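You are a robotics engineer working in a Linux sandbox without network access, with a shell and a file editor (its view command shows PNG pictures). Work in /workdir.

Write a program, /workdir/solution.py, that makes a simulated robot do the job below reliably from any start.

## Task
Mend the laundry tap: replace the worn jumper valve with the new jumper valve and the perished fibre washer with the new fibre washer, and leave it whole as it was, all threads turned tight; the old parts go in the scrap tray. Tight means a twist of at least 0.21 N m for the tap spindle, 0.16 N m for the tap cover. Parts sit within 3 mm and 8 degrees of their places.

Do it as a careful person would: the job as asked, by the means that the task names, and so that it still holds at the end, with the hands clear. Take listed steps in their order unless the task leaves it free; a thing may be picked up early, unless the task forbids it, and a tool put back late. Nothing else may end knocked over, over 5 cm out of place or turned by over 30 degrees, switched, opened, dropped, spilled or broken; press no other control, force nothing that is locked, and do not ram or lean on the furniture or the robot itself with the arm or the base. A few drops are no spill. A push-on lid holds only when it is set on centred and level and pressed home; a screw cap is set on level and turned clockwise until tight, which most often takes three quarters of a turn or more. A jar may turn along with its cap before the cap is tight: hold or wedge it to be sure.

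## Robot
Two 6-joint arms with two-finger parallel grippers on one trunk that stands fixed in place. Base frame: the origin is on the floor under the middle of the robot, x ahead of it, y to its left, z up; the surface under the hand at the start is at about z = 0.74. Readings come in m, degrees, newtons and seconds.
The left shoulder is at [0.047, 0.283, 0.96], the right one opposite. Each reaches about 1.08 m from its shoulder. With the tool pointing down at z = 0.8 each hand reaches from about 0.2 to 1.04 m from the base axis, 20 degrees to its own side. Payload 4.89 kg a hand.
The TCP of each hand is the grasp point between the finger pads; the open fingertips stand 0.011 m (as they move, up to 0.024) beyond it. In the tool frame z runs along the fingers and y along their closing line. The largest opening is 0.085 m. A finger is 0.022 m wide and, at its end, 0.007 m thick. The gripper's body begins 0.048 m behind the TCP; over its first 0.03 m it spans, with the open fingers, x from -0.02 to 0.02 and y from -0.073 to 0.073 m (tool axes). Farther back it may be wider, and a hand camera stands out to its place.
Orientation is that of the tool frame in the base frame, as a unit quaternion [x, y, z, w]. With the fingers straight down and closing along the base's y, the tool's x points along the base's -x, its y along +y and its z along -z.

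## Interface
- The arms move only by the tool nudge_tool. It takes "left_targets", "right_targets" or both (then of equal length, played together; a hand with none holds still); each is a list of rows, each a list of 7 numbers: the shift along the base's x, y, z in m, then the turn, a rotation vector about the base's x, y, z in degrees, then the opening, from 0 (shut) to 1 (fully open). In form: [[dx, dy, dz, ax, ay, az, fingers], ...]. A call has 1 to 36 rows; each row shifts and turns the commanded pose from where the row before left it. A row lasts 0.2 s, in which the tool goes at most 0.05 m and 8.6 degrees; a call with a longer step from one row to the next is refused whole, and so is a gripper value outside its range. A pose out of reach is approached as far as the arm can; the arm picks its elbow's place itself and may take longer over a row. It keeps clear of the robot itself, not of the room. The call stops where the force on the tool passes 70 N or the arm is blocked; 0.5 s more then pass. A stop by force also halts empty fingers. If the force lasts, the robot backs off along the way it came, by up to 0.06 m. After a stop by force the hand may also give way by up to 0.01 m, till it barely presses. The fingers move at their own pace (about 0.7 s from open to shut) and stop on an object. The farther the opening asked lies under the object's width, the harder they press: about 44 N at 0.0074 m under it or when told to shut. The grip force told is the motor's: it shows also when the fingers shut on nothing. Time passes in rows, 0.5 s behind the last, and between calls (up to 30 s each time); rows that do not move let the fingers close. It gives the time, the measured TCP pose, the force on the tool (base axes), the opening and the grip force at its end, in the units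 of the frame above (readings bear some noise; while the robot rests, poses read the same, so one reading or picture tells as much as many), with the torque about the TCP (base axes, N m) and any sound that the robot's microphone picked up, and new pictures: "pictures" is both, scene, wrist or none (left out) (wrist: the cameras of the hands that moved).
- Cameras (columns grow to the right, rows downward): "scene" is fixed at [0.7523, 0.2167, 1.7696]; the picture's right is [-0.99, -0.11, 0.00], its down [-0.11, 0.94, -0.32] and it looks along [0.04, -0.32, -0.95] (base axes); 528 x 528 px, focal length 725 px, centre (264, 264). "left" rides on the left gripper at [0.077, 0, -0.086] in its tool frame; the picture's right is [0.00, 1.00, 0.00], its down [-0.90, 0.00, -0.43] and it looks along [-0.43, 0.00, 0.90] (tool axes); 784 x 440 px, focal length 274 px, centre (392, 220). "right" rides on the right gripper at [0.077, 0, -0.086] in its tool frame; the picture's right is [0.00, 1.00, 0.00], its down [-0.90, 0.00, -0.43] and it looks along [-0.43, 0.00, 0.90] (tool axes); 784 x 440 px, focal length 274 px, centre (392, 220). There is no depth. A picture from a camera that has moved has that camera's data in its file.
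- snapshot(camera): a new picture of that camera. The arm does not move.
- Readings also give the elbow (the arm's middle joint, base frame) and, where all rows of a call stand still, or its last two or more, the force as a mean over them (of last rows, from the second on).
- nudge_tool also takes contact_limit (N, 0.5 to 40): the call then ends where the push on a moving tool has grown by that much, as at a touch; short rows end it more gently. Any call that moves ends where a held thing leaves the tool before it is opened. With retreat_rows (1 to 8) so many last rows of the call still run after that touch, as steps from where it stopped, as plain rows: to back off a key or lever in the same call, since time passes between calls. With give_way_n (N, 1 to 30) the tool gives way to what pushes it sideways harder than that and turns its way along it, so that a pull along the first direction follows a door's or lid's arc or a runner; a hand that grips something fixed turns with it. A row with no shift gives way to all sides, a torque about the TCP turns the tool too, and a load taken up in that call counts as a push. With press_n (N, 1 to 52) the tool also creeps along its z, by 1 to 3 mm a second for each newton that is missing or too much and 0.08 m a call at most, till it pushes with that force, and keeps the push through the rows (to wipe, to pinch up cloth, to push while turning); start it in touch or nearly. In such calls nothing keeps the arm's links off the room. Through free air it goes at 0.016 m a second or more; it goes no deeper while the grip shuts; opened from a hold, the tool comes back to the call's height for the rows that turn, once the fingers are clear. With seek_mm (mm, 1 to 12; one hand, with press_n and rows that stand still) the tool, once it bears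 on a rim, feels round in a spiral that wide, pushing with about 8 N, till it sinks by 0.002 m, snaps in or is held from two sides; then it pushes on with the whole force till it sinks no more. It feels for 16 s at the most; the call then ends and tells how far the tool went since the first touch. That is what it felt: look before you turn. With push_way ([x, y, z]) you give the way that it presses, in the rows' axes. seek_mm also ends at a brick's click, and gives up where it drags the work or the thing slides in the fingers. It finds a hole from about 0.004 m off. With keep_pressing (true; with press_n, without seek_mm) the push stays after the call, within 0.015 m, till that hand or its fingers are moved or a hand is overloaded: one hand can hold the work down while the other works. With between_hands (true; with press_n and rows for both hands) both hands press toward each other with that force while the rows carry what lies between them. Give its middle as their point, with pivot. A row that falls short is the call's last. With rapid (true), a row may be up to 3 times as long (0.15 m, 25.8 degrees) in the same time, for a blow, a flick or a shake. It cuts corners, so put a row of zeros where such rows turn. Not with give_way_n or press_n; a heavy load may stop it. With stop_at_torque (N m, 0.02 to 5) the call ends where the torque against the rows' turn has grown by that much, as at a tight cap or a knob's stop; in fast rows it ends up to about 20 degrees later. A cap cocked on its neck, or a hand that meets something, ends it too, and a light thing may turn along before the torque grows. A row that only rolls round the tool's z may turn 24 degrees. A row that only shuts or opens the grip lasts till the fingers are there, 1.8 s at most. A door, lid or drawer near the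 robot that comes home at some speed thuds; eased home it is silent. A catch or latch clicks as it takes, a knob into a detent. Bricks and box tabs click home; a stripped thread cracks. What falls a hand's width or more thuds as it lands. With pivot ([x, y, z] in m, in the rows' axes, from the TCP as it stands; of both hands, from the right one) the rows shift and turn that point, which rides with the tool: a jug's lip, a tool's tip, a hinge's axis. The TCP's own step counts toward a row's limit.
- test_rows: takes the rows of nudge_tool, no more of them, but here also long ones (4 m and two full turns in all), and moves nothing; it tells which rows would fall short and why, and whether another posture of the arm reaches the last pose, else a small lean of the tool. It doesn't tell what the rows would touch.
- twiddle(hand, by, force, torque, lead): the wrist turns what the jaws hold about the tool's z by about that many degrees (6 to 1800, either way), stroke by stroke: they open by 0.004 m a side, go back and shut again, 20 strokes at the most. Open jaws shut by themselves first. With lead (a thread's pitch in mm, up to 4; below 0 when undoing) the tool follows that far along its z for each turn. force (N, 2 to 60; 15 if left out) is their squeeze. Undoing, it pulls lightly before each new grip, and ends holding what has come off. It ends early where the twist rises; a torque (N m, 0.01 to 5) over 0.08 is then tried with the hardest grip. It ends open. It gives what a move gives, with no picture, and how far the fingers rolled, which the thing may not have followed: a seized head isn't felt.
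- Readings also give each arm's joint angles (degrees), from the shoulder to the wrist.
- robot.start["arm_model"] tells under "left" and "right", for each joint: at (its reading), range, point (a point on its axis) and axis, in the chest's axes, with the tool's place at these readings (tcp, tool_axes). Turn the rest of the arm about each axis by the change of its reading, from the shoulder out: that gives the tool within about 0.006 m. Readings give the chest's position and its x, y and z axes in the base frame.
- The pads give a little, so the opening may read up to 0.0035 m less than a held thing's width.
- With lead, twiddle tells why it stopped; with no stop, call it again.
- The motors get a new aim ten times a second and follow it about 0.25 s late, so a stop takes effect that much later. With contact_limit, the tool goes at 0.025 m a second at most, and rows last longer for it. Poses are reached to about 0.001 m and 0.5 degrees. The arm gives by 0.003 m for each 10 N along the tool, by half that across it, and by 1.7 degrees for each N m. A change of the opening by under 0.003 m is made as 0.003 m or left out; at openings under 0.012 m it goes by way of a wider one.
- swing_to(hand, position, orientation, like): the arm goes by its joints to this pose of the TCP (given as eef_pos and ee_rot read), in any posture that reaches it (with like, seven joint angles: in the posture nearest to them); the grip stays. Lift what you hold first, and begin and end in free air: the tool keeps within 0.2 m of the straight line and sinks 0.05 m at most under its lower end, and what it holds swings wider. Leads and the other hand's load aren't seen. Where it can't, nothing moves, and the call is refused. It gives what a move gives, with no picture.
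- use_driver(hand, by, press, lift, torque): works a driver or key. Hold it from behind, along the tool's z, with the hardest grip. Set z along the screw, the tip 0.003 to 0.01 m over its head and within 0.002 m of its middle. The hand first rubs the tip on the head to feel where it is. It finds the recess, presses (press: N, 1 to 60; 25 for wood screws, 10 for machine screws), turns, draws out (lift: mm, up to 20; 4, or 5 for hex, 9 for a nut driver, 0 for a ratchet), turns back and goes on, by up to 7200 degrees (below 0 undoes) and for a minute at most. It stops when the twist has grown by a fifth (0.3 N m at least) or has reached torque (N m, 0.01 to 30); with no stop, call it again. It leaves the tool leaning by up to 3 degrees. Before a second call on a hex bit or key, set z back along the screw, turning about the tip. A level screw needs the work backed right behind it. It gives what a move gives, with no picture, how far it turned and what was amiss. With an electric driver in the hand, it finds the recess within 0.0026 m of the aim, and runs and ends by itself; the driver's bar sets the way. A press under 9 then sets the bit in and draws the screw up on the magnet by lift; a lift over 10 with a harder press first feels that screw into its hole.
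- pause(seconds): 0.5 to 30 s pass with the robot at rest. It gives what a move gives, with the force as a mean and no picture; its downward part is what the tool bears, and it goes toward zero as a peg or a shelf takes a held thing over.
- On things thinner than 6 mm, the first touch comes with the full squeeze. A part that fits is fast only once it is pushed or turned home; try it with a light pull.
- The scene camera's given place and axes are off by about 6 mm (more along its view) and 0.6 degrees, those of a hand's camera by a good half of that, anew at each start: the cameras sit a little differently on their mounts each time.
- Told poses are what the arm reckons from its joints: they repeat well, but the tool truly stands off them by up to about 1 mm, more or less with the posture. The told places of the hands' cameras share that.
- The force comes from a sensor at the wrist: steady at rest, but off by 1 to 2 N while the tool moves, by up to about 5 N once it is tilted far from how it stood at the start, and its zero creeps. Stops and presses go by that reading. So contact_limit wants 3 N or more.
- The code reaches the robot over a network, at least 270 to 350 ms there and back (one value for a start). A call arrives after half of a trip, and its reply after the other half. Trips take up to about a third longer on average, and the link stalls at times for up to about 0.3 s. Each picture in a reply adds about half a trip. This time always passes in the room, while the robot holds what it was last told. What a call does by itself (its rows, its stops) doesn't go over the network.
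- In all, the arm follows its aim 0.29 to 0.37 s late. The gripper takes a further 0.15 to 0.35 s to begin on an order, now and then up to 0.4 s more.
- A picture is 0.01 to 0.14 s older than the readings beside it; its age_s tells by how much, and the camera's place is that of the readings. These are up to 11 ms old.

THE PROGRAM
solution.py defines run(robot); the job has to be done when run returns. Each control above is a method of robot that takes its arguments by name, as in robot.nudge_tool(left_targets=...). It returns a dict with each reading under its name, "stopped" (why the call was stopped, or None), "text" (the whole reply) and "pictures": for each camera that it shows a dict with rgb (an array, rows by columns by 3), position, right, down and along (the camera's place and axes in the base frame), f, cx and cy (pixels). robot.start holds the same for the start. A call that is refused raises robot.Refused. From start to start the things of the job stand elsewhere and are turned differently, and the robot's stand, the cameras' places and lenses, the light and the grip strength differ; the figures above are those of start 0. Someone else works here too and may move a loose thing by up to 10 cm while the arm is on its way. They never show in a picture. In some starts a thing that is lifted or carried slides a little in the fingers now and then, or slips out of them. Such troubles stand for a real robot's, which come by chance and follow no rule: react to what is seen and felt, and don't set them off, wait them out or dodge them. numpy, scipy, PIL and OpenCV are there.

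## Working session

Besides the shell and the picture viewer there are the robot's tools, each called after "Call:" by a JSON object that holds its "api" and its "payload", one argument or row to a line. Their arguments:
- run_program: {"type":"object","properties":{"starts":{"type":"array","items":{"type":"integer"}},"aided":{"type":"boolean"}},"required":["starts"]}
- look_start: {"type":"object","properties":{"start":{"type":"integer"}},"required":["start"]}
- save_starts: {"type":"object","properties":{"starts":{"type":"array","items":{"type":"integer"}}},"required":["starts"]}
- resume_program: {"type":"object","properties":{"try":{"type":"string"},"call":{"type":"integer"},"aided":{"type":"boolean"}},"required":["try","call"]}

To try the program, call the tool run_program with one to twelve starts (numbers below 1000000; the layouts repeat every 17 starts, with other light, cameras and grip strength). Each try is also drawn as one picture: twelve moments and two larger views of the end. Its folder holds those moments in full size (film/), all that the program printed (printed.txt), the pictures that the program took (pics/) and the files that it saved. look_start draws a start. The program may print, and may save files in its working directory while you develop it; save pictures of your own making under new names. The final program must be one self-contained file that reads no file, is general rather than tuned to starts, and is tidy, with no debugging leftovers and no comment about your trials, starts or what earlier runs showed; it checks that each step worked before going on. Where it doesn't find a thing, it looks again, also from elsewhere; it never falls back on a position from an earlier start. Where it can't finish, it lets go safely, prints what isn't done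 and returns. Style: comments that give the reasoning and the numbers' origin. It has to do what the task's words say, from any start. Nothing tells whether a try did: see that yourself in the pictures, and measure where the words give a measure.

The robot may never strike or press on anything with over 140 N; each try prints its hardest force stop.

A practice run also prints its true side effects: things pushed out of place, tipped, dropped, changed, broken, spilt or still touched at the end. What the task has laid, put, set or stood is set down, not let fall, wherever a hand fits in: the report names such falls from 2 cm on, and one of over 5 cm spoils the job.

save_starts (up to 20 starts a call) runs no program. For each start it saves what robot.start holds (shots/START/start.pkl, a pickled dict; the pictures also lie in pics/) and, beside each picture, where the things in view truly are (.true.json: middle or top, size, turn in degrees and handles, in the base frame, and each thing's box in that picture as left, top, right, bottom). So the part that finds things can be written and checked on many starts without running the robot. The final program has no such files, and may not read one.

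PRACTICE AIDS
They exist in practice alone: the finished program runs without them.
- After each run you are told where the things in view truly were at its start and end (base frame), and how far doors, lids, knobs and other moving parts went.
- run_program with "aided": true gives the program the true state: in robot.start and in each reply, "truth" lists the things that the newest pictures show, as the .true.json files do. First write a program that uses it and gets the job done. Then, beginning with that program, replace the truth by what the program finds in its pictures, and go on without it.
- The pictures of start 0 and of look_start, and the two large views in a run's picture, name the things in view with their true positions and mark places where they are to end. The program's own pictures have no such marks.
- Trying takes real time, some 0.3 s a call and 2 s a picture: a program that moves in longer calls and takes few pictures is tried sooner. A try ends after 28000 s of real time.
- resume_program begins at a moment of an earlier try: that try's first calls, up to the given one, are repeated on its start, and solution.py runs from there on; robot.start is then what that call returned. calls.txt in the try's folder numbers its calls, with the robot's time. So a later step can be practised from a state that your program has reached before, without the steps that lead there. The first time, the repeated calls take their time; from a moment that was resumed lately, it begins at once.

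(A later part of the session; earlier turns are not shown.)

```bash
cd /workdir; cat src/d_robot.py src/e_bench.py
```

```text
# ---------------------------------------------------------------- the hand and its arm

DOWN = np.diag([-1.0, 1.0, -1.0])       # tool axes with the fingers straight down
WIDEST = 85 * MM
YAW_LIMIT = 150                         # the last joint ends at 175 and stands 10 to 25 off the yaw


class Setback(Exception):
    """A step didn't work out; after a new look it can be tried again."""


class Stuck(Exception):
    """The job can't be finished."""


def attitude(yaw, lean=np.zeros(3)):
    """Tool axes: fingers down, turned by `yaw` about the vertical, then leant by a level rotation vector."""
    return turn(lean) @ turn(yaw * UP) @ DOWN


def yaw_and_lean(R):
    leant = swing(-UP, R[:, 2])
    ahead = -R[:, 0] @ leant
    return float(np.degrees(np.arctan2(ahead[1], ahead[0]))), turn_between(np.eye(3), leant)


class Arm:
    """The arm's joints, to tell ahead whether a pose is in reach and where the links will be."""

    def __init__(self, start, side):
        model = start["arm_model"][side]
        chest = Pose(np.array(start["chest axes"]).T, np.array(start["chest position"]))
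        real = np.linalg.norm(model["axis"], axis=1) > 0.5
        self.at, self.range, points, axes = (np.array(model[k])[real] for k in ("at", "range", "point", "axis"))
        self.points, self.axes = chest(points), unit(axes @ chest.R.T)
        self.tool = chest @ Pose(np.array(model["tool_axes"]).T, np.array(model["tcp"]))

    def links(self, goal):
        """Points along forearm and wrist with the tool at `goal`; None if the joints don't get there."""
        by = np.zeros(6)
        by[5] = yaw_and_lean(self.tool.R)[0] - yaw_and_lean(goal.R)[0]
        for _ in range(25):     # Newton steps from the start posture, which keeps the elbow up
            moved, points, axes = Pose(), [], []
            for point, axis, change in zip(self.points, self.axes, by):
                points.append(moved(point))
                axes.append(moved.R @ axis)
                R = turn(axis * change)
                moved = moved @ Pose(R, point - R @ point)
            tool, points, axes = moved @ self.tool, np.array(points), np.array(axes)
            error = np.append(goal.p - tool.p, np.radians(turn_between(tool.R, goal.R)))
            if np.linalg.norm(error) < 1e-3:
                break
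            slopes = np.hstack([np.cross(axes, tool.p - points), axes]).T
            step = np.degrees(np.linalg.lstsq(slopes, error, rcond=None)[0])
            by += step * min(1, 25 / abs(step).max())
        else:
            return None
        joints = self.at + by
        # Near its ends a joint has no room to trim, and with the fifth near 0 or 180 the wrist would whirl.
        if (abs(joints - self.range.mean(1)) > np.ptp(self.range, axis=1) / 2 - 5).any() or not 25 < abs(joints[4]) < 155:
            return None
        chain = [*points[2:5], points[4] + axes[4] * ((points[5] - points[4]) @ axes[4]), points[5]]
        return np.concatenate([np.linspace(a, b, 6) for a, b in zip(chain, chain[1:])])


class Hand:
    """One hand: its newest readings, and its moves as rows of nudge_tool."""

    def __init__(self, robot, side):
        self.robot, self.side, self.reply = robot, side, robot.start
        self.width = WIDEST     # the opening that the rows ask for

    def __getitem__(self, reading):
        return self.reply[f"{self.side}_{reading}"]

    @property
    def pose(self):
        return Pose(Rotation.from_quat(self["ee_rot"]).as_matrix(), np.array(self["eef_pos"]))

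    @property
    def yaw(self):
        return yaw_and_lean(self.pose.R)[0]

    def row(self, shift=(0, 0, 0), rotation=(0, 0, 0)):
        return [*map(float, shift), *map(float, rotation), float(np.clip(self.width / WIDEST, 0, 1))]

    def send(self, rows, **options):
        """Plays the rows. True if a limit among the options ended them; any other stop is a setback."""
        for first in range(0, len(rows), 36):
            self.reply = self.robot.nudge_tool(**{self.side + "_targets": rows[first:first + 36]}, **options)
            why = self.reply["stopped"]
            if why and (not options or "left the tool" in why):
                raise Setback(why)
            if why:
                return True
        return False

    def rows(self, start, end, step):
        """Rows along a straight line. A row may turn 8.6 degrees, or 24 if it only rolls, so rolls go first."""
        (yaw, lean), (end_yaw, end_lean) = yaw_and_lean(start.R), yaw_and_lean(end.R)
        leaning = np.linalg.norm(end_lean - lean)
        count = int(np.ceil(max(np.linalg.norm(end.p - start.p) / step, leaning / 6, 1)))
        spare = 8.2 * count - leaning
        rolled = end_yaw - np.clip(end_yaw - yaw, -spare, spare)
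        way = [Pose(attitude(y, lean), start.p) for y in np.linspace(yaw, rolled, int(np.ceil(abs(rolled - yaw) / 23.5)) + 1)]
        way += [Pose(attitude(rolled + s * (end_yaw - rolled), lean + s * (end_lean - lean)), start.p + s * (end.p - start.p))
                for s in np.arange(1, count + 1) / count]
        return [self.row(b.p - a.p, turn_between(a.R, b.R)) for a, b in zip(way, way[1:])]

    def move(self, *poses, step=45 * MM, **options):
        """Goes through these poses; a last row of zeros lets the arm catch up with its aim."""
        way = [self.pose, *poses]
        return self.send([r for a, b in zip(way, way[1:]) for r in self.rows(a, b, step)] + [self.row()], **options)

    def trim(self, goal):
        """Takes out the last millimetre by which a move may miss."""
        for _ in range(3):
            miss = goal.p - self.pose.p
            if np.hypot(*miss[:2]) < 0.4 * MM and abs(miss[2]) < 0.8 * MM:
                break
            self.send([self.row(miss, turn_between(self.pose.R, goal.R))])

    def feel(self, shift, limit=4):
        """Goes slowly by that shift; True if it touched something on the way. 4 N is over the sensor's noise."""
        count = int(np.ceil(np.linalg.norm(shift) / (4 * MM)))
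        return self.send([self.row(shift / count)] * count, contact_limit=limit)

    def jaws(self, width):
        self.width = width
        self.send([self.row()])


# ---------------------------------------------------------------- looking at the bench

BODY_BLOCKS = np.array([[(x, y, z) for z in heights for x, y in ((x0, -half), (x1, -half), (x1, half), (x0, half))]
                        for x0, x1, half, heights in ((-20, 20, 30, (-48, -78)),        # palm
                                                      (-55, 98, 38, (-76, -115)),       # camera and its bracket
                                                      (-42, 42, 42, (-115, -145)))]) * MM
LINK_RADIUS = 65 * MM


def hand_points(opening):
    """Points all over fingers, palm and camera, in tool axes."""
    sections = np.concatenate([finger_blocks(opening), BODY_BLOCKS]).reshape(-1, 2, 4, 3)
    rings = np.linspace(sections, np.roll(sections, 1, 2), 3, endpoint=False)
    return np.linspace(rings[:, :, 0], rings[:, :, 1], 6).reshape(-1, 3)


class Bench:
    """What is known of the things on the bench, and the looks that keep it true."""

    def __init__(self, robot, hand):
        self.robot, self.hand, self.arm = robot, hand, Arm(robot.start, hand.side)
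        told = Picture(robot.start["pictures"][hand.side]).told
        self.mount = Pose(p=told.inverse()(hand.pose.p) * -1)
        self.board_colour = BOARD_COLOUR
        self.z = 0.74 - TABLE     # the board's top: from the told height of the table, until it is felt
        self.tap = self.tray = self.leaflet = self.ground = None
        self.places = {}                # part: where it was last seen or put
        self.unsure = set()             # parts that may since have come to rest any way up
        self.surveys = 0

    @property
    def high(self):
        """A height for the TCP at which the hand and what it holds pass over the whole tap."""
        return self.z + TAP_TOP + 55 * MM

    def seat(self, part):
        return self.tap.shifted(part.seat * UP)

    def on_tap(self, pose):
        return apart(pose.p, self.tap.p) < 30 * MM and pose.p[2] > self.z + 50 * MM

    def bodies(self, but=None):
        things = [(TAP_SHAPE, self.tap), (TRAY_SHAPE, self.tray), (LEAFLET_SHAPE, self.leaflet),
                  *((part.shape, pose) for part, pose in self.places.items() if part is not but)]
        return [(shape, pose) for shape, pose in things if pose is not None]

    def obstacles(self, but=None):
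        return self.bodies(but) + ([(self.ground, Pose())] if self.ground else [])

    def arm_gap(self, tool):
        """How far the arm's links stay from everything with the tool at that pose; below zero if it is out of reach."""
        links = self.arm.links(tool) if abs(yaw_and_lean(tool.R)[0]) < YAW_LIMIT + 3 else None
        return -1 if links is None else min(gap(links, self.obstacles()), links[:, 2].min() - self.z) - LINK_RADIUS

    def travel(self, goal):
        """Up, across and down, so that nothing is in the way."""
        here, z = self.hand.pose, max(self.high, goal.p[2])
        self.hand.move(Pose(here.R, at_height(here.p, max(z, here.p[2]))), Pose(goal.R, at_height(goal.p, z)), goal)

    def picture(self):
        data = self.robot.snapshot(camera=self.hand.side)["pictures"][self.hand.side]
        return Picture(data, self.mount, self.hand.pose, self.hand["opening"], self.board_colour)

    def pictures_from(self, views):
        """A picture from each view, or from as near to it as the arm reaches."""
        pictures = []
        for view in views:
            nearer = unit(at_height(self.arm.points[0] - view.p, 0))
            view = next((v for v in (view.shifted(nearer * k * 0.02) for k in range(15))
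                         if self.arm.links(v) is not None), None)
            if view and pictures:
                self.hand.move(view)
            elif view:
                self.travel(view)
            if view:
                pictures.append(self.picture())
        return pictures

    def look_at(self, point):
        """Three slanting pictures from all round a point, from as low as the hand can turn freely."""
        self.hand.width = WIDEST
        for z in (*np.arange(max(point[2] + 0.06, self.z + 0.11), self.high, 0.03), self.high):
            views = [Pose(R, at_height(point, z) + 0.02 * R[:, 0]) for R in map(attitude, np.arange(-120, 121, 30))]
            swept = np.concatenate([view(hand_points(WIDEST)) for view in views])
            if gap(swept, self.obstacles()) > 35 * MM and self.arm_gap(views[4]) > 25 * MM:
                break
        return self.pictures_from(views[::4] if self.hand.yaw < 0 else views[::-4])

    def spot_tap(self, pictures, middle, reach):
        """The tap by its green plate, or None. The spout tells its two ends apart."""
        inside = np.concatenate([rectangle(135, 95, 22), rectangle(110, 75, 22)])
        pose, contrast = place_by_colour(pictures, "green", inside, rectangle(180, 140, 9), at_height(middle, self.z),
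                                         reach, np.arange(-90, 90, 10))
        if contrast < 0.35:
            return None
        poses = [refine(pictures, TAP_SHAPE, Pose(turn(half * UP) @ pose.R, pose.p), shift=(6, 6, 0), rotation=(0, 0, 6),
                        blurs=(4, 3, 3, 2, 2, 1.4, 1)) for half in (0, 180)]
        return max(poses, key=lambda pose: match(pictures, TAP_SHAPE, pose).score)

    def move_tap(self, pose):
        """Notes a new place of the tap; the parts on it have gone along."""
        for part, place in self.places.items():
            if self.on_tap(place):
                self.places[part] = pose @ self.tap.inverse() @ place
        self.tap = pose

    def survey(self):
        """Pictures of the whole board, each time from other places; they renew tray, leaflet and ground."""
        self.hand.width = WIDEST
        side = (0, 1, -1)[self.surveys % 3]
        self.surveys += 1
        stops = [(-32, -2, 0), (-22, -9, 0), (-14, 4, 0), (-4, -9, 0), (-3, 5, 0), (2, -3, 0), (-2, -3, 100), (-20, -3, 100)]
        return self.pictures_from([Pose(attitude(yaw + 45 * side), at_height(self.tap.p + [x / 100, y / 100 + 0.03 * side, 0],
                                                                              self.high + 0.01)) for x, y, yaw in stops])

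    def take_stock(self, pictures):
        """Finds tray, leaflet and bare board in the pictures of a survey."""
        middle = self.tap.p - [0.1, 0.05, 0]
        tray, contrast = place_by_colour(pictures, "yellow", np.concatenate([rectangle(84, 114, 20), rectangle(50, 70, 5)]),
                                         rectangle(104, 134, 14), middle, (0.32, 0.24), np.arange(-90, 90, 10))
        self.tray = refine(pictures, TRAY_SHAPE, tray, shift=(4, 4, 0), rotation=(0, 0, 4)) if contrast > 0.6 else None
        sheet = LEAFLET_SHAPE.lathes[0].place
        inside = sheet(np.array([(x, 2, z) for x in range(-200, 201, 100) for z in (6, 12, 60, 140)]) * MM)
        outside = np.concatenate([np.array([(x, y, 0) for x in range(-200, 201, 100) for y in (8, 18)]) * MM,
                                  sheet(np.array([(x, 2, z) for x in (-222, 222) for z in (10, 40, 80, 140)]) * MM)])
        leaflet, contrast = place_by_colour(pictures, "paper", inside, outside, self.tap.p + [0, -0.25, TABLE],
                                            (0.25, 0.2), np.arange(-32, 33, 4))
        self.leaflet = leaflet if contrast > 0.45 else self.leaflet
        self.ground = Ground(pictures, self.tap, self.bodies())

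    def look_round(self):
        """A new survey, after something wasn't where it had been."""
        pictures = self.survey()
        if match(pictures, TAP_SHAPE, self.tap, self.bodies()[1:]).edges < 0.3:
            self.move_tap(self.spot_tap(pictures, self.tap.p, (0.15, 0.15)) or self.tap)
        self.take_stock(pictures)
        return pictures

    def measure_tap(self):
        """Measures the tap's place and the hand camera's mount in pictures from all round; False if it isn't there."""
        stops = [(0, 0, 40, 0), (-50, 30, 50, -75), (0, 0, 40, -150), (-20, -50, 100, -150), (-50, 0, 100, 0),
                 (-50, -40, 40, 75), (0, 30, 60, 150)]      # mm from the button, and yaw
        top = self.tap.p + TAP_TOP * UP
        close = self.pictures_from([Pose(attitude(yaw), top + np.array(shift) * MM) for *shift, yaw in stops])
        mount, tap, fit = calibrated(close, self.mount, self.tap)
        if fit.edges < 0.3:
            return False
        # Pictures can't tell a lower tap from a higher camera, but a touch can.
        self.tap = tap
        self.z = self.feel_button() - TAP_TOP
        self.mount, self.tap, _ = calibrated(close, mount, Pose(tap.R, at_height(tap.p, self.z)))
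        ring = self.tap(np.concatenate([rectangle(190, 150, 0), rectangle(220, 170, 0)]))
        self.board_colour = np.median(np.concatenate([p.read(p.tone(), p.project(ring))[p.shows(ring)] for p in close]), 0)
        return True

    def first_look(self):
        """Finds the tap, roughly in the scene picture and then with the hand's camera, and takes stock."""
        hand, ahead = self.hand, np.array([0.7, -0.1, self.z])
        scene = Picture(self.robot.snapshot(camera="scene")["pictures"]["scene"])
        self.tap = self.spot_tap([scene], ahead, (0.35, 0.4)) or Pose(p=ahead)
        # The hand starts over the leaflet's top, and comes down only once it is above the board.
        above = max(hand.pose.p[2], self.z + 0.32)
        hand.move(Pose(attitude(0), at_height(hand.pose.p, above)),
                  Pose(attitude(0), at_height(self.tap.p - 0.32 * X, above)))
        for _ in range(3):
            survey = self.survey()
            tap = self.spot_tap(survey, self.tap.p, (0.2, 0.2))
            self.tap = tap or self.tap
            if tap and self.measure_tap():
                break
        else:
            raise Stuck("the tap wasn't found")
        for picture in survey:
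            picture.recolour(self.board_colour)
            picture.remount(self.mount)
        self.places = {part: self.seat(part) for part in (BUTTON, HANDLE, COVER, SPINDLE, OLD_VALVE, OLD_WASHER)}
        self.take_stock(survey)
        for part in (NEW_WASHER, NEW_VALVE):
            self.places.update((part, pose) for pose in itertools.islice(self.candidates(part, survey), 1))
            self.unsure.add(part)

    def feel_button(self):
        """The height of the button's top, by a touch with the shut fingertips."""
        self.hand.width = 0
        self.travel(Pose(attitude(0), self.tap.p + (TAP_TOP + tip_reach(0) + 15 * MM) * UP))
        if not self.hand.feel(-25 * MM * UP):
            raise Setback("no button was felt on the tap")
        return self.hand.pose.p[2] - tip_reach(0) + 0.3 * MM        # the pads give that much at a touch

    def floor_at(self, point):
        """The height of what lies under that point: the tray's floor, the tap's plate or the board."""
        for shape, under, top in ((TRAY_SHAPE, self.tray, TRAY_FLOOR), (TAP_SHAPE, self.tap, PLATE)):
            if under and gap(at_height(point, under.p[2] + top / 2)[None], [(shape, under)]) < 0:
                return under.p[2] + top
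        return self.z

    def rests(self, part, pose):
        """The heights of the surfaces on which the part may rest there."""
        if self.on_tap(pose):
            return self.z + part.seat + np.array([0, PITCH * THREAD_TURNS * bool(part.tight)])
        floor = self.floor_at(pose(part.shape.middle))
        return floor + np.array([TABLE, 0, PEG] if floor == self.z else [0])

    def settled(self, pictures, part, pose):
        """The pose made to stand or lie flat on what is under it, unless it is seen to lean on something."""
        shape, others = part.shape, self.bodies(part)
        if pose.tilt > 90 and not part.lying:
            pose = pose @ Pose(turn(180 * X), 2 * shape.middle[2] * UP)
        tilt = min((0, part.lying or 0, 180), key=lambda tilt: abs(tilt - pose.tilt))
        if abs(tilt - pose.tilt) > 25:
            return pose
        if tilt == part.lying:
            yaw = pose.bearing
        else:
            yaw = Pose(swing(pose.axis, turn(tilt * Y) @ UP) @ pose.R).yaw if part.repeat else 0
        R, rotation = turn(yaw * UP) @ turn(tilt * Y), (0, 0, 6 if part.repeat or tilt == part.lying else 0)
        flat = refine(pictures, shape, Pose(R, pose(shape.middle) - R @ shape.middle), others, rotation=rotation)
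        drop = min(flat(shape.points)[:, 2].min() - self.rests(part, flat), key=abs)
        if abs(drop) < (2 if self.on_tap(flat) else 5) * MM:
            flat = refine(pictures, shape, flat.shifted(-drop * UP), others, (2, 2, 0), rotation, blurs=(1.4, 1, 0.7))
        # On a small part a tilt of 10 degrees is only a pixel or two, so it takes a reason to believe in one.
        may_lean = part in self.unsure and gap(pose(shape.points), self.obstacles(part)) < 3 * MM
        free, held = (match(pictures, shape, p, others, part.colour).score for p in (pose, flat))
        return pose if may_lean and held < free - 0.2 * abs(free) else flat

    def seen_in(self, pictures, part, pose, least=0.33):
        """True if the pictures show the part at that pose, and it has something to rest on there.

        Of a right pose's outline 0.35 to 0.9 lies on edges, of a wrong one's under 0.3.
        """
        points = pose(part.shape.points)
        rests = points[:, 2].min() < self.z + PEG + 5 * MM or gap(points, self.obstacles(part)) < 5 * MM
        fit = match(pictures, part.shape, pose, self.bodies(part), part.colour)
        return rests and fit.outline > 60 and fit.edges > least and fit.colour > 0.3

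    def candidates(self, part, pictures):
        """The poses, likeliest first, at which a survey's pictures may show the part."""
        others = self.bodies(part)
        points = grid(self.tap.p + [-0.12, -0.03, 0.075], (0.36, 0.25, 0.085), 4 * MM)
        in_the_open = points[..., 2] < self.z + 45 * MM
        in_the_open[in_the_open] = self.ground.distance(points[in_the_open]) > 0
        on_the_tap = np.linalg.norm(points[..., :2] - np.float32(self.tap.p[:2]), axis=-1) < 0.08
        on_the_tap[on_the_tap] = np.min([s.distance(p.inverse()(points[on_the_tap])) for s, p in others], 0) > 3 * MM
        in_the_tray = np.array([(x, y, 14) for x in (-18, 18) for y in (-36, -12, 12, 36)]) * MM
        # Tray, leaflet and tap have the parts' colours too, so each is searched by itself.
        groups = [colour_spots([p.without(others) for p in pictures], part, points, in_the_open)[:4],
                  colour_spots(pictures, part, points, on_the_tap)[:3],
                  self.tray(in_the_tray) if self.tray else []]
        for spots in groups:
            found = []
            for spot in spots:
                # The three pictures that have the spot nearest do.
                views = sorted((p for p in pictures if p.shows(spot)), key=lambda p: np.linalg.norm(p.camera.p - spot))[:3]
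                pose = recognise(views, part, spot, others, self.z + TABLE) if len(views) > 1 else None
                if pose and self.seen_in(views, part, pose, 0.28):
                    found.append((match(views, part.shape, pose, others).edges, pose))
            yield from (pose for _, pose in sorted(found, key=lambda entry: -entry[0])[:2])

    def follow_tap(self, pictures):
        """Checks the tap's place in close pictures of it; False if it has gone from there."""
        others = self.bodies()[1:]
        tap = refine(pictures, TAP_SHAPE, self.tap, others, (3, 3, 0), (0, 0, 3))
        if match(pictures, TAP_SHAPE, tap, others).edges < 0.3:
            return False
        # The first measure, from seven pictures, is the better one unless the tap has really moved.
        if apart(tap.p, self.tap.p) > 1.2 * MM or abs(wrapped(tap.yaw - self.tap.yaw)) > 2:
            self.move_tap(tap)
        return True

    def look_closely(self, part, expected):
        """Looks for the part where it should be; notes its pose and gives True if it is there or close by."""
        near = expected(part.shape.middle)
        self.places[part] = expected
        pictures = self.look_at(near)
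        if self.on_tap(expected) and not self.follow_tap(pictures):
            return False
        others = self.bodies(part)
        pose = refine(pictures, part.shape, self.places[part], others)
        if not self.seen_in(pictures, part, pose):
            self.unsure.add(part)
        if part in self.unsure:
            pose = recognise(pictures, part, near, others, self.z + TABLE, pose)
            if not self.seen_in(pictures, part, pose):
                return False
        self.places[part] = self.settled(pictures, part, pose)
        self.unsure.discard(part)
        return True

    def find(self, part):
        """The part's pose from a close look: where it should be, or else wherever a survey shows it."""
        if part in self.places and self.look_closely(part, self.places[part]):
            return self.places[part]
        for _ in range(3):
            tap = self.tap
            pictures = self.look_round()
            last = self.places.pop(part, None)
            went_along = [last] if last and self.on_tap(last) and tap is not self.tap else []
            for pose in itertools.chain(went_along, self.candidates(part, pictures)):
                self.unsure.add(part)
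                if self.look_closely(part, pose):
                    return self.places[part]
        raise Stuck(f"the {part.name} wasn't found")

    def find_tray(self):
        for _ in range(4):
            if self.tray:
                pictures = self.look_at(self.tray.p)
                others = [body for body in self.bodies() if body[0] is not TRAY_SHAPE]
                poses = [refine(pictures, TRAY_SHAPE, Pose(self.tray.R, at_height(self.tray.p, z)), others, (4, 4, 0), (0, 0, 4))
                         for z in (self.z, self.z + TABLE)]
                self.tray = max(poses, key=lambda pose: match(pictures, TRAY_SHAPE, pose, others).score)
                if match(pictures, TRAY_SHAPE, self.tray, others).edges > 0.35:
                    return self.tray
            self.look_round()
        raise Stuck("the scrap tray wasn't found")
```

```bash
cd /workdir; cat src/f_plan.py
```

```text
# ---------------------------------------------------------------- choosing grips and places

MOST_LEAN = 62          # degrees; beyond it the gripper's body comes down on the board
STANDING = (0, 12)      # tilts to stand a part down at; from 12 degrees each tips onto its foot by itself


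class Grip(NamedTuple):
    tool: Pose          # where the hand closes
    held: Pose          # the part, in tool axes
    pitch: float        # the tool's angle from the part's axis, about the closing line
    width: float
    opening: float


def cheapest(options, room_for):
    """Of (cost, option) pairs the best that leaves 1 mm of room; each mm short of 6 adds to the cost."""
    best, least = None, np.inf
    for cost, option in sorted(options, key=lambda entry: entry[0]):
        if cost >= least:
            break
        room = room_for(option) / MM
        cost += 2 * max(6 - room, 0)
        if room > 1 and cost < least:
            best, least = option, cost
    return best


def off_floor(points, floor):
    """The points, raised as far as needed for the floor under them not to count as being in their way."""
    return np.maximum(points, [-np.inf, -np.inf, floor + 6 * MM])


class Planner:
    """Finds grips and set-downs that keep hand and arm off everything on the bench."""

    def __init__(self, bench):
        self.bench = bench
        self.failed = []        # tool poses at which the hand met something unforeseen

    def floor_under(self, part, pose):
        return min(self.bench.floor_at(pose(part.shape.middle)), pose(part.shape.points)[:, 2].min())

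    def shyness(self, tool):
        """The cost of going again where the hand has been to no avail."""
        return 10 * sum(np.linalg.norm(tool.p - other.p) < 0.02 and np.linalg.norm(turn_between(tool.R, other.R)) < 25
                        for other in self.failed)

    def grips(self, part, pose, yaw, slanting):
        """(cost, grip) for the square grips, from straight along the part's axis, and perhaps slanting ones.

        Costs are about a point for each ten degrees of lean.
        """
        if part.repeat:
            frame, rolls = pose, range(0, 360, 30 if part is SPINDLE and pose.tilt > 45 else part.repeat)
        else:       # a round part may be turned about its axis till its y is level
            bearing = pose.bearing if 1 < pose.tilt < 179 else 0
            frame, rolls = Pose(turn(bearing * UP) @ turn(pose.tilt * Y), pose.p), range(0, 360, 15)
        band, floor = np.outer(np.arange(*part.band, 0.5 * MM), UP), self.floor_under(part, pose)
        for roll, pitch in itertools.product(rolls, range(-180, 180, 6) if slanting else [0]):
            R = turn((roll + 90) * UP) @ turn(pitch * Y) @ DOWN     # at no roll the fingers close along its x
            tool_yaw, lean = yaw_and_lean(frame.R @ R)
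            if np.linalg.norm(lean) > MOST_LEAN or abs(tool_yaw) > YAW_LIMIT + 2:
                continue
            width = part.width / np.cos(np.radians(wrapped(roll, part.repeat or 15)))
            tip = tip_reach(width)
            places = [(0, (part.tips + tip) * UP)] if pitch == 0 else []
            if slanting:
                places += [(12 + abs(across) / 4, along * UP - R @ [across * MM, 0, tip - 12 * MM])
                           for along in np.linspace(*part.band, 6)[1:-1] for across in (0, -6, 6)]
            for (cost, p), margin in itertools.product(places, (16, 9)):
                # The hand goes only as deep as the floor lets it.
                tool, tips = frame @ Pose(R, p), np.concatenate([finger_blocks(w)[:2, :4] for w in (width, width + margin * MM)])
                tool = tool.shifted(tool.axis * max(floor + 0.5 * MM - tool(tips)[..., 2].min(), 0) / tool.axis[2])
                held = tool.inverse() @ frame
                x, _, z = held(band).T
                touching = ((abs(x) < 10.5 * MM) & (z < tip) & (z > tip - 34 * MM)).sum() * 0.5     # mm of its side
                if touching >= min(7, 0.6 * np.ptp(part.band) / MM):
                    cost += (40 / touching + np.linalg.norm(lean) / 10 + abs(tool_yaw - yaw) / 60 + (16 - margin) / 4
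                             + self.shyness(tool))
                    yield cost, Grip(tool, tool.inverse() @ pose, pitch, width, width + margin * MM)

    def backed_off(self, part, grip, tool):
        """The tool drawn back along its axis till the open fingers are 12 mm clear of the part."""
        return tool.shifted(-tool.axis * (tip_reach(grip.opening) - grip.held(part.shape.points)[:, 2].min() + 12 * MM))

    def hand_room(self, part, grip, tool, floor):
        """The least gap to other things as the hand comes down and in to that pose, and closes."""
        wide, shut = tool(hand_points(grip.opening)), tool(hand_points(grip.width + 1 * MM))
        if shut[:, 2].min() < floor + 0.3 * MM or wide[:, 2].min() < floor + 0.3 * MM:
            return 0
        back = self.backed_off(part, grip, tool).p - tool.p
        way = np.array([back * s for s in (0.2, 0.4, 0.7, 1)] + [back + UP * z for z in (0.02, 0.05, 0.1)])
        obstacles, room = self.bench.obstacles(part), np.inf
        for points in (np.concatenate([wide, shut]), wide + way[:, None]):
            room = min(room, gap(off_floor(points, floor), obstacles))
            if room < 1 * MM:
                return 0
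        return min(room, self.bench.arm_gap(tool))

    def grip_room(self, part, grip):
        own, pose = [(part.shape, grip.held)], grip.tool @ grip.held
        # Only the pads may meet the part.
        if gap(hand_points(grip.width + 2 * MM), own) < 0.2 * MM:
            return 0
        return self.hand_room(part, grip, grip.tool, self.floor_under(part, pose))

    def square_grip(self, part, pose, yaw):
        return cheapest(self.grips(part, pose, yaw, False), lambda grip: self.grip_room(part, grip))

    def leans(self, grip, tilt):
        """The leans of the tool that would leave the held part at that tilt."""
        return [lean for lean in {wrapped(grip.pitch + tilt), wrapped(grip.pitch - tilt)} if abs(lean) <= MOST_LEAN]

    def set_down(self, part, grip, tilt, spots, bearing=None):
        """The tool's pose for setting the held part down at that tilt on one of the spots (best first), or None.

        A bearing says which way the top of a lying part is to point.
        """
        options = []
        for lean in self.leans(grip, tilt):
            leant = Pose(turn(lean * Y) @ DOWN) @ grip.held
            # The fingertips reach a little past a washer, and are then the first to come down.
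            lowest = leant(part.shape.points)[:, 2].min() if grip.pitch else -max(grip.held.p[2], tip_reach(grip.width))
            for heading in range(-180, 180, 15) if bearing is None else [wrapped(bearing - leant.bearing)]:
                R, foot = turn(heading * UP) @ turn(lean * Y) @ DOWN, turn(heading * UP) @ at_height(leant(part.shape.middle), lowest)
                options += [(abs(heading) / 60 + rank + self.shyness(Pose(R, spot - foot)), (Pose(R, spot - foot), spot[2]))
                            for rank, spot in enumerate(spots)]

        def room_for(option):
            tool, floor = option
            room = gap(off_floor((tool @ grip.held)(part.shape.points), floor), self.bench.obstacles(part))
            return min(room + 2 * MM, self.hand_room(part, grip, tool.shifted(1 * MM * UP), floor)) if room > 1 * MM else 0

        best = cheapest(options, room_for)
        return best and best[0]

    def transfer(self, part, pose, yaw, tilts, spots, bearing=None):
        """A grip and a set-down that leave the part at the first of these tilts that can be reached, or None."""
        square = self.square_grip(part, pose, yaw) if pose.tilt < 1 and tilts[0] == 0 else None
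        place = square and self.set_down(part, square, 0, spots)
        if place:
            return square, place
        grips = list(self.grips(part, pose, yaw, True))
        for tilt in tilts:
            def room_for(grip):
                room = self.grip_room(part, grip)
                return room if room > 1 * MM and self.set_down(part, grip, tilt, spots, bearing) else 0

            grip = cheapest([(cost + min(map(abs, self.leans(grip, tilt))) / 10, grip)
                             for cost, grip in grips if self.leans(grip, tilt)], room_for)
            if grip:
                return grip, self.set_down(part, grip, tilt, spots, bearing)
        return None

    def lay_downs(self, part, spots):
        """The (spot, bearing) pairs at which the part, laid on its side, could be stood up in one go."""
        # The hand comes from the part's top, so that best points to the robot or over the table's edge.
        for spot, bearing in itertools.product(spots[:4], (120, 180, 75)):
            R = turn(bearing * UP) @ turn(part.lying * Y)
            laid = Pose(R, spot - at_height(R @ part.shape.middle, (part.shape.points @ R[2]).min()))
            if self.transfer(part, laid, 0, STANDING, spots):
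                yield spot, bearing

    def stand_up(self, part, pose, yaw):
        """A transfer that stands the part on the board, or else lays it where a second one can; or None."""
        spots = self.board_spots(part, pose.tilt < 1)
        plan = self.transfer(part, pose, yaw, STANDING, spots)
        if plan or not part.lying:
            return plan
        plans = (self.transfer(part, pose, yaw, [part.lying], [spot], bearing) for spot, bearing in self.lay_downs(part, spots))
        return next(filter(None, itertools.islice(plans, 5)), None)

    def board_spots(self, part, upright):
        """Roomy places on the bare board, well apart; the best one first."""
        bench, ground = self.bench, self.bench.ground
        room = np.min([ground.room + 15 * MM] + [shape.distance(pose.inverse()(ground.points + 3 * MM * UP))
                                                 for shape, pose in bench.bodies(part)], axis=0)
        # Parked parts keep near the tap and off the table's edge; a slanting hand wants just that side free.
        size, best = (part.width / 2 + 30 * MM, [-0.1, -0.1, 0]) if upright else (0.07, [-0.16, 0.06, 0])
        worth = np.minimum(room, size) - 0.05 * np.linalg.norm(ground.points - bench.tap.p - best, axis=-1)
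        worth[(np.minimum(room, ground.room) < part.width / 2 + 3 * MM) | (ground.points[..., 0] > bench.tap.p[0] + 0.02)] = -1
        spots = []
        while len(spots) < 8 and worth.max() > -1:
            spots.append(at_height(ground.points.reshape(-1, 3)[worth.argmax()], bench.z))
            worth[np.linalg.norm(ground.points - spots[-1], axis=-1) < 0.04] = -1
        return spots

    def tray_spots(self, part):
        """Places in the tray's two halves, the one that is farther from what lies there first."""
        spots = self.bench.tray(np.outer((-24, 24, -12, 12) if part is OLD_WASHER else (30, -30, 15, -15), Y) * MM + TRAY_FLOOR * UP)
        there = [(p.shape, pose) for p, pose in self.bench.places.items() if p is not part]
        return sorted(spots, key=lambda spot: -min(gap(spot[None], there), 0.04))
```

```bash
cd /workdir; cat src/g_job.py; cat dev/v3.py dev/sub.py
```

```text
# ---------------------------------------------------------------- the job

TAKING_OFF = (BUTTON, HANDLE, COVER, SPINDLE)
SCRAP = (OLD_VALVE, OLD_WASHER)
FITTING = (NEW_VALVE, NEW_WASHER, SPINDLE, COVER, HANDLE, BUTTON)
ATTEMPTS = 8            # for one part; standing a fallen one up can take three of them


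class Job:
    def __init__(self, robot):
        self.robot, self.hand = robot, Hand(robot, "right")
        self.bench = Bench(robot, self.hand)
        self.planner = Planner(self.bench)
        self.carried = None     # (part, grip) while a part hangs in the fingers alone
        self.fastened = set()   # parts that were felt to be tight or home
        self.handle_yaw = None  # on the tap, as it was

    # ------------------------------------------------------------ gripping and letting go

    def close_on(self, part, width):
        """Shuts the fingers and checks that they hold something of that width (the pads give up to 3.5 mm)."""
        self.hand.jaws(0)
        if not -5 * MM < self.hand["opening"] - width < 3 * MM or self.hand["opening"] < 3 * MM:
            raise Setback(f"the fingers didn't close on the {part.name}")

    def regrip(self, part, yaw, z):
        """Takes a new grip on a threaded part, with the wrist turned back."""
        goal = Pose(attitude(yaw), at_height(self.bench.tap.p, z))
        # The hexagon's corners stand 2.3 mm beyond its flats.
        self.hand.jaws(part.width + 12 * MM)
        self.hand.move(goal)
        self.hand.trim(goal)
        self.close_on(part, part.width)

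    def take(self, part, grip):
        """Grips the part, frees it if it is on the tap, and lifts it clear."""
        hand, bench = self.hand, self.bench
        pose = bench.places[part]
        hand.width = grip.opening
        bench.travel(self.planner.backed_off(part, grip, grip.tool))
        # It may have been moved while the hand was on its way.
        if not is_still_at(bench.picture(), part.shape, pose, 4 * MM, bench.bodies(part), part.colour):
            raise Setback(f"the {part.name} is no longer where it was")
        hand.trim(self.planner.backed_off(part, grip, grip.tool))
        touched = hand.feel(grip.tool.p - hand.pose.p)
        if np.linalg.norm(grip.tool.p - hand.pose.p) > 4 * MM:
            self.planner.failed.append(grip.tool)
            raise Setback(f"the fingers met something on the way to the {part.name}")
        # Fingertips that have come down on the board stay just above it.
        hand.trim(Pose(grip.tool.R, at_height(grip.tool.p, hand.pose.p[2] + 0.5 * MM)) if touched else grip.tool)
        bench.unsure.add(part)
        self.fastened.discard(part)
        rest = hand["force"][2]
        self.close_on(part, grip.width)
        seated = bench.on_tap(pose) and pose.tilt < 1
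        if seated and part.tight:
            self.unscrew(part, rest)
        elif seated and part is BUTTON:
            self.pull_off(rest)
        # Slowly till it is past what it sat on, so that a part that jams doesn't lift the tap.
        rise = bench.z + part.entry - pose.p[2] if bench.on_tap(pose) else 20 * MM
        if hand.feel((max(rise, 0) + 5 * MM) * UP, limit=12):
            raise Setback(f"the {part.name} doesn't come free")
        self.carried = part, grip

    def release(self, part, grip):
        """Opens the fingers and draws them back along their axis."""
        self.carried = None
        self.hand.jaws(grip.opening)
        self.hand.move(self.planner.backed_off(part, grip, self.hand.pose), step=20 * MM)

    def set_down(self, part, grip, tool):
        """Lowers the part till it is felt to rest; the 12 mm each way allow for a slide in the fingers."""
        hand, bench = self.hand, self.bench
        bench.travel(tool.shifted(12 * MM * UP))
        if self.hand["opening"] < grip.width - 5 * MM:
            raise Setback(f"the {part.name} has slipped out")
        if not hand.feel(-26 * MM * UP) or hand.pose.p[2] > tool.p[2] + 9 * MM:
            self.planner.failed.append(tool)
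            raise Setback(f"the place for the {part.name} isn't as it was")
        bench.places[part] = Pose(tool.R, at_height(hand.pose.p, tool.p[2])) @ grip.held
        self.release(part, grip)
        if grip.pitch == 0:
            bench.unsure.discard(part)

    def carry(self, part, plan):
        if plan is None:
            raise Setback(f"no way was found to take the {part.name} and set it down")
        grip, place = plan
        self.take(part, grip)
        self.set_down(part, grip, place)

    def recover(self):
        """Leaves the hand empty and high after a setback: a carried part is set down on the board first."""
        hand, bench = self.hand, self.bench
        for rank in range(3):
            part, grip = self.carried or (None, None)
            if part is None or hand["opening"] < grip.width - 5 * MM or hand["grasp_force"] < 10:
                break
            spots = self.planner.board_spots(part, grip.pitch == 0)[rank:]
            places = (self.planner.set_down(part, grip, tilt, spots) for tilt in (0, part.lying or 0, 180))
            place = next(filter(None, places), None)
            with contextlib.suppress(Setback):
                if place:
                    self.set_down(part, grip, place)
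        self.carried = None
        with contextlib.suppress(Setback):
            hand.jaws(min(hand["opening"] + 12 * MM, WIDEST))
            hand.feel(-30 * MM * hand.pose.axis, limit=10)
        hand.move(Pose(hand.pose.R, at_height(hand.pose.p, max(bench.high, hand.pose.p[2]))))
        self.robot.pause(seconds=2)     # for what has fallen to come to rest

    # ------------------------------------------------------------ threads and the button

    def stroke(self, by, pace, lead=0.0, **options):
        """Rolls by that many degrees, following the thread; `lead` more at the start keeps a light pull or push."""
        count = int(np.ceil(abs(by) / pace))
        shifts = np.full(count, PITCH * by / 360 / count)
        shifts[:3] += lead / 3
        return self.hand.send([self.hand.row(shift * UP, by / count * UP) for shift in shifts], **options)

    def unscrew(self, part, rest):
        """Turns the part anticlockwise under a pull of about 5 N, until it follows that pull."""
        hand = self.hand
        self.stroke(24, 8)      # gently, while the thread breaks loose
        for _ in range(2 * THREAD_TURNS + 1):
            self.stroke(max(YAW_LIMIT - hand.yaw, 1), 23.5, 2 * MM)
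            z = hand.pose.p[2]
            if hand["force"][2] - rest > -3.2:
                hand.send([hand.row(3 * MM * UP)])
                if hand.pose.p[2] > z + 2 * MM and hand["force"][2] - rest > -4:
                    return
            # 300 degrees are five flats of the hexagon.
            self.regrip(part, hand.yaw - 2 * YAW_LIMIT, z)
        raise Setback(f"the {part.name} doesn't come off its thread")

    def screw_tight(self, part):
        """Turns the part clockwise from the start of its thread until the twist is twice what is asked."""
        hand = self.hand
        z = self.bench.z + part.seat + PITCH * THREAD_TURNS + part.tips + tip_reach(part.width)
        turned, yaw = 0, hand.yaw
        while turned < 360 * (THREAD_TURNS + 2):
            self.regrip(part, yaw, z)
            rest = hand["wrist_torque"][2]
            # Fast rows overrun a stop, so the stroke that should end the thread is slow.
            stopped = self.stroke(-2 * YAW_LIMIT, 23.5 if turned < 360 * (THREAD_TURNS - 1) else 12,
                                  -3 * MM if turned == 0 else -1 * MM, stop_at_torque=0.15)
            while stopped and hand.yaw > -YAW_LIMIT - 5:
                hand.send([hand.row(rotation=-1.5 * UP)])
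                twist = hand["wrist_torque"][2] - rest
                if twist > 2 * part.tight + 0.03:
                    if turned + yaw - hand.yaw < 360 * (THREAD_TURNS - 1):
                        raise Setback(f"the {part.name} binds before the end of its thread")
                    self.fastened.add(part)
                    return
            turned, z = turned + yaw - hand.yaw, hand.pose.p[2]
            yaw = YAW_LIMIT - (YAW_LIMIT + 3 - hand.yaw) % 60 + 3
        raise Setback(f"the thread of the {part.name} doesn't take")

    def pull_off(self, rest):
        """Pulls on the button, 2 N more at each step, till it comes. The tap weighs 27 N and mustn't be lifted."""
        hand, z = self.hand, self.hand.pose.p[2]
        for step in range(20):
            hand.send([hand.row(1 * MM * UP)])
            if hand.pose.p[2] > z + 3 * MM and hand["force"][2] - rest > -5:
                return
            if hand["force"][2] - rest < -25:
                break
        hand.send([hand.row(-(step + 1) * MM * UP / 4)] * 4)
        raise Setback("the button doesn't come off")

    def press_button(self, grip):
        """Presses the button home with the shut fingertips, and tries it with a pull of about 4 N."""
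        hand, bench = self.hand, self.bench
        tool = hand.pose
        self.release(BUTTON, grip)
        for trial in (True, False):
            bench.feel_button()
            hand.send([hand.row()] * 15, press_n=48)
            hand.move(hand.pose.shifted(25 * MM * UP))
            if trial:
                hand.width = grip.opening
                goal = Pose(tool.R, bench.seat(BUTTON).p + (BUTTON.tips + tip_reach(BUTTON.width)) * UP)
                hand.send([hand.row()])
                hand.move(goal, step=10 * MM)
                hand.trim(goal)
                self.close_on(BUTTON, BUTTON.width)
                z = hand.pose.p[2]
                hand.send([hand.row(2 * MM * UP)])
                fast = hand.pose.p[2] < z + 1 * MM
                hand.send([hand.row(-2 * MM * UP)])
                self.release(BUTTON, grip)
        if not fast or abs(bench.feel_button() - bench.z - TAP_TOP) > 1.5 * MM:
            raise Setback("the button isn't home")
        self.fastened.add(BUTTON)

    # ------------------------------------------------------------ the three kinds of step

    def grip_yaw(self, part, pose):
        """The yaw to take a part with: a thread wants the whole stroke ahead."""
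        return -YAW_LIMIT if part.tight and self.bench.on_tap(pose) else 0

    def is_aside(self, part, pose):
        return pose.tilt < 1 and not self.bench.on_tap(pose)

    def put_aside(self, part, pose):
        """Stands the part on the board, or lays it there as a step on the way to that."""
        if part is HANDLE and self.handle_yaw is None:
            self.handle_yaw = pose.yaw - self.bench.tap.yaw
        self.carry(part, self.planner.stand_up(part, pose, self.grip_yaw(part, pose)))

    def is_scrapped(self, part, pose):
        if self.bench.on_tap(pose):
            return False
        x, y, z = self.bench.find_tray().inverse()(pose(part.shape.points)).T
        return abs(x).max() < 45 * MM and abs(y).max() < 60 * MM and z.min() < 10 * MM

    def scrap(self, part, pose):
        if self.bench.on_tap(pose):
            self.bench.find_tray()
        tilts = sorted((0, part.lying or 0), key=lambda tilt: abs(tilt - pose.tilt))
        self.carry(part, self.planner.transfer(part, pose, 0, tilts, self.planner.tray_spots(part)))

    def is_fitted(self, part, pose):
        """Well inside the 3 mm and 8 degrees that are allowed, and fastened if it can be."""
        turned = wrapped(pose.yaw - self.bench.tap.yaw - self.handle_yaw, 90) if part is HANDLE else 0
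        return (np.linalg.norm(pose.p - self.bench.seat(part).p) < 2 * MM and pose.tilt < 4 and abs(turned) < 5
                and (part in self.fastened or not (part.tight or part is BUTTON)))

    def fit(self, part, pose):
        """Takes the part squarely and puts it on the tap; one that isn't standing free is first stood on the board."""
        hand, bench = self.hand, self.bench
        grip = self.is_aside(part, pose) and self.planner.square_grip(part, pose, 0)
        if not grip:
            return self.put_aside(part, pose)
        if part is SPINDLE and not self.is_fitted(NEW_VALVE, bench.find(NEW_VALVE)):
            return self.achieve(NEW_VALVE, self.is_fitted, self.fit)
        self.take(part, grip)
        yaw = YAW_LIMIT if part.tight else wrapped(bench.tap.yaw + self.handle_yaw, 90)
        home = Pose(attitude(yaw), bench.seat(part).p + (grip.held.p[2] + PITCH * THREAD_TURNS * bool(part.tight)) * UP)
        above = Pose(home.R, at_height(home.p, bench.z + part.entry + grip.held.p[2] + 12 * MM))
        bench.travel(above)
        hand.trim(above)
        picture, held = bench.picture(), hand.pose @ grip.held
        # Of the valve too little shows between the pads; a slide of it is felt instead.
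        if part is not NEW_VALVE and not is_still_at(picture, part.shape, held, 2 * MM, colour=part.colour):
            raise Setback(f"the {part.name} has slid in the fingers")
        if not is_still_at(picture, TAP_SHAPE, bench.tap, 4 * MM, [(part.shape, held), *bench.bodies(part)[1:]]):
            self.recover()
            bench.look_round()
            raise Setback("the tap is no longer where it was")
        hand.feel((home.p[2] - above.p[2] - 4 * MM) * UP)
        # Washer and button sit so little lower at home than on a rim that the height doesn't tell.
        for count in range(2):
            if hand.pose.p[2] > home.p[2] + 2.5 * MM or (count == 0 and part in (NEW_WASHER, BUTTON)):
                hand.send([hand.row()], press_n=8, seek_mm=3)
                hand.feel((home.p[2] - hand.pose.p[2] - 4 * MM) * UP)
        if hand.pose.p[2] > home.p[2] + 3 * MM:
            raise Setback(f"the {part.name} doesn't go into its place")
        self.carried = None
        bench.places[part] = Pose(home.R @ grip.held.R, bench.seat(part).p)
        if part is BUTTON:
            self.press_button(grip)
        elif part.tight:
            self.screw_tight(part)
            bench.places[part] = Pose(hand.pose.R @ grip.held.R, bench.seat(part).p)
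        if part is not BUTTON:
            self.release(part, grip)
        if part in self.fastened:
            bench.unsure.discard(part)

    # ------------------------------------------------------------ all of it

    def achieve(self, part, done, step):
        """Looks at the part and takes the step, over again, until a look shows that it is done."""
        for _ in range(ATTEMPTS):
            try:
                pose = self.bench.find(part)
                if done(part, pose):
                    return
                step(part, pose)
            except (Setback, self.robot.Refused) as trouble:
                print("Setback:", trouble)
                self.recover()
        raise Stuck(f"the {part.name} couldn't be brought to its place")

    def steps(self):
        # A valve that lies is stood up first, while the board has the most room for that.
        return ([("stand the jumper valve ready", NEW_VALVE, self.is_aside, self.put_aside)]
                + [(f"take off the {part.name}", part, self.is_aside, self.put_aside) for part in TAKING_OFF]
                + [(f"put the {part.name} in the tray", part, self.is_scrapped, self.scrap) for part in SCRAP]
                + [(f"fit the {part.name}", part, self.is_fitted, self.fit) for part in FITTING]
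                + [(f"check that the {part.name} is in the tray", part, self.is_scrapped, self.scrap) for part in SCRAP])

    def run(self):
        left, steps = Hand(self.robot, "left"), self.steps()
        try:
            # One hand does it all. The other makes room and uncovers the scene camera's view.
            left.move(Pose(attitude(0), np.array([0.45, 0.36, 1.15])))
            self.bench.first_look()
            while steps:
                _, part, done, step = steps[0]
                self.achieve(part, done, step)
                steps.pop(0)
            print("The tap is mended.")
        except (Stuck, Setback, self.robot.Refused) as trouble:
            print(f"Stopped, as {trouble}. Not done:", "; ".join(step[0] for step in steps))
        with contextlib.suppress(Setback, self.robot.Refused):
            self.recover()
            self.hand.move(Pose(attitude(0), at_height(self.hand.pose.p, self.bench.high + 0.05)))


def run(robot):
    Job(robot).run()
import sys,time,os; sys.path.insert(0,'/workdir/dev')
from ds import *
for f in ('a_geometry','b_things','c_vision','c2_search','d_robot','e_bench','f_plan'): exec(compile(open(f'/workdir/src/{f}.py').read(),f,'exec'))
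PARTS={p.name:p for p in (BUTTON,HANDLE,COVER,SPINDLE,OLD_VALVE,NEW_VALVE,OLD_WASHER,NEW_WASHER)}
class Run:
    def __init__(s,d):
        s.d=d=glob.glob('/workdir/runs/'+d)[0]; s.R=rec(d)
        fs=sorted(f for f in glob.glob(d+'/pics/*.png') if not os.path.basename(f).startswith('000_'))
        assert len(fs)==len(s.R),(len(fs),len(s.R))
        for r,f in zip(s.R,fs): r['file']=f
        last=s.R[-1]; s.mount=Pose(*last['mount']); s.bc=last['bc']
    def pic(s,r):
        if isinstance(r,int): r=s.R[r]
        p=dict(r['pic'],rgb=np.array(Image.open(r['file']).convert('RGB')))
        if r['cam']=='scene': return Picture(p)
        return Picture(p,s.mount,Pose(Rotation.from_quat(r['R']).as_matrix(),np.array(r['p'])),r['w'],s.bc)
    def groups(s):
        G=[]
        for i,r in enumerate(s.R):
            if G and G[-1][0]==r['tag'] and G[-1][1]==r['part'] and (len(G[-1][3])<3 or 'survey' in r['tag'] or r['tag']=='first_look'): G[-1][3].append(i)
            else: G.append((r['tag'],r['part'],r['t'],[i]))
        return G
    def at(s,t):
        "the group of pictures that ends last before time t"
        return [g for g in s.groups() if s.R[g[3][-1]]['t']<=t+0.05][-1][3]
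    def pics(s,idx): return [s.pic(i) for i in idx]
    def truth(s,idx):
        t={}
        for i in idx: t.update(T(s.R[i]))
        return t
    def bench(s,i):
        r=s.R[i]; b=Bench.__new__(Bench); b.mount=s.mount; b.board_colour=s.bc
        r2=next(q for q in s.R[i:] if q['places'])
        b.tap=Pose(*r2['tap']); b.z=b.tap.p[2]; b.tray=r2['tray'] and Pose(*r2['tray']); b.leaflet=None; b.ground=None
        b.places={PARTS[k]:Pose(*v) for k,v in r2['places'].items()}; b.unsure=set(); return b
def overlay(p,shape,pose,others=(),half=None,out=300,raw=False):
    c=pose(shape.middle); u,v=p.project(c); half=half or int(shape.radius*1.25*p.f/p.camera.inverse()(c)[2])+6; sc=out/2/half
    M=np.array([[sc,0,-(u-half)*sc],[0,sc,-(v-half)*sc]]); im=cv2.warpAffine(p.rgb,M,(out,out),flags=cv2.INTER_CUBIC)
    if raw: return im
    pts,n,l=outline_points(p,shape,pose,others)
    if len(pts):
        px=p.project(pose(pts)); o,s=edges_near(p,px,n,0.8)
        for q,k in zip(px*sc+M[:,2],s): cv2.circle(im,(int(q[0]*8),int(q[1]*8)),8,(0,255,0) if k>0.35 else (255,0,255),-1,cv2.LINE_AA,3)
    return im
def label(im,t): cv2.putText(im,t,(2,11),0,0.38,(255,255,255),1,cv2.LINE_AA); return im
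np.set_printoptions(precision=2,suppress=True,linewidth=200)
import json
def full_bench(r,i):
    "bench as at record i, with ground/leaflet from the first survey and the arm"
    b=r.bench(i); G=r.groups(); sv=r.pics(G[1][3]); keep=b.places; tray=b.tray
    b.places={p:q for p,q in keep.items() if b.on_tap(q)}; b.take_stock(sv); b.places=keep; b.tray=tray or b.tray
    st=int(r.d.split('start')[-1]); f=[x for x in glob.glob('/workdir/shots/*/start.pkl') if int(x.split('/')[-2])%17==st%17]
    b.arm=Arm(pickle.load(open(f[0],'rb')),'right'); return b,sv
def sub(f,a,b):
    f='/workdir/src/'+f+'.py'; s=open(f).read(); assert s.count(a)==1,(f,a,s.count(a)); open(f,'w').write(s.replace(a,b))
def between(f,a,b,new):
    f='/workdir/src/'+f+'.py'; s=open(f).read(); assert s.count(a)==1,(f,a,s.count(a)); i=s.index(a); j=s.index(b,i+1) if b else len(s); open(f,'w').write(s[:i]+new+s[j:])
```

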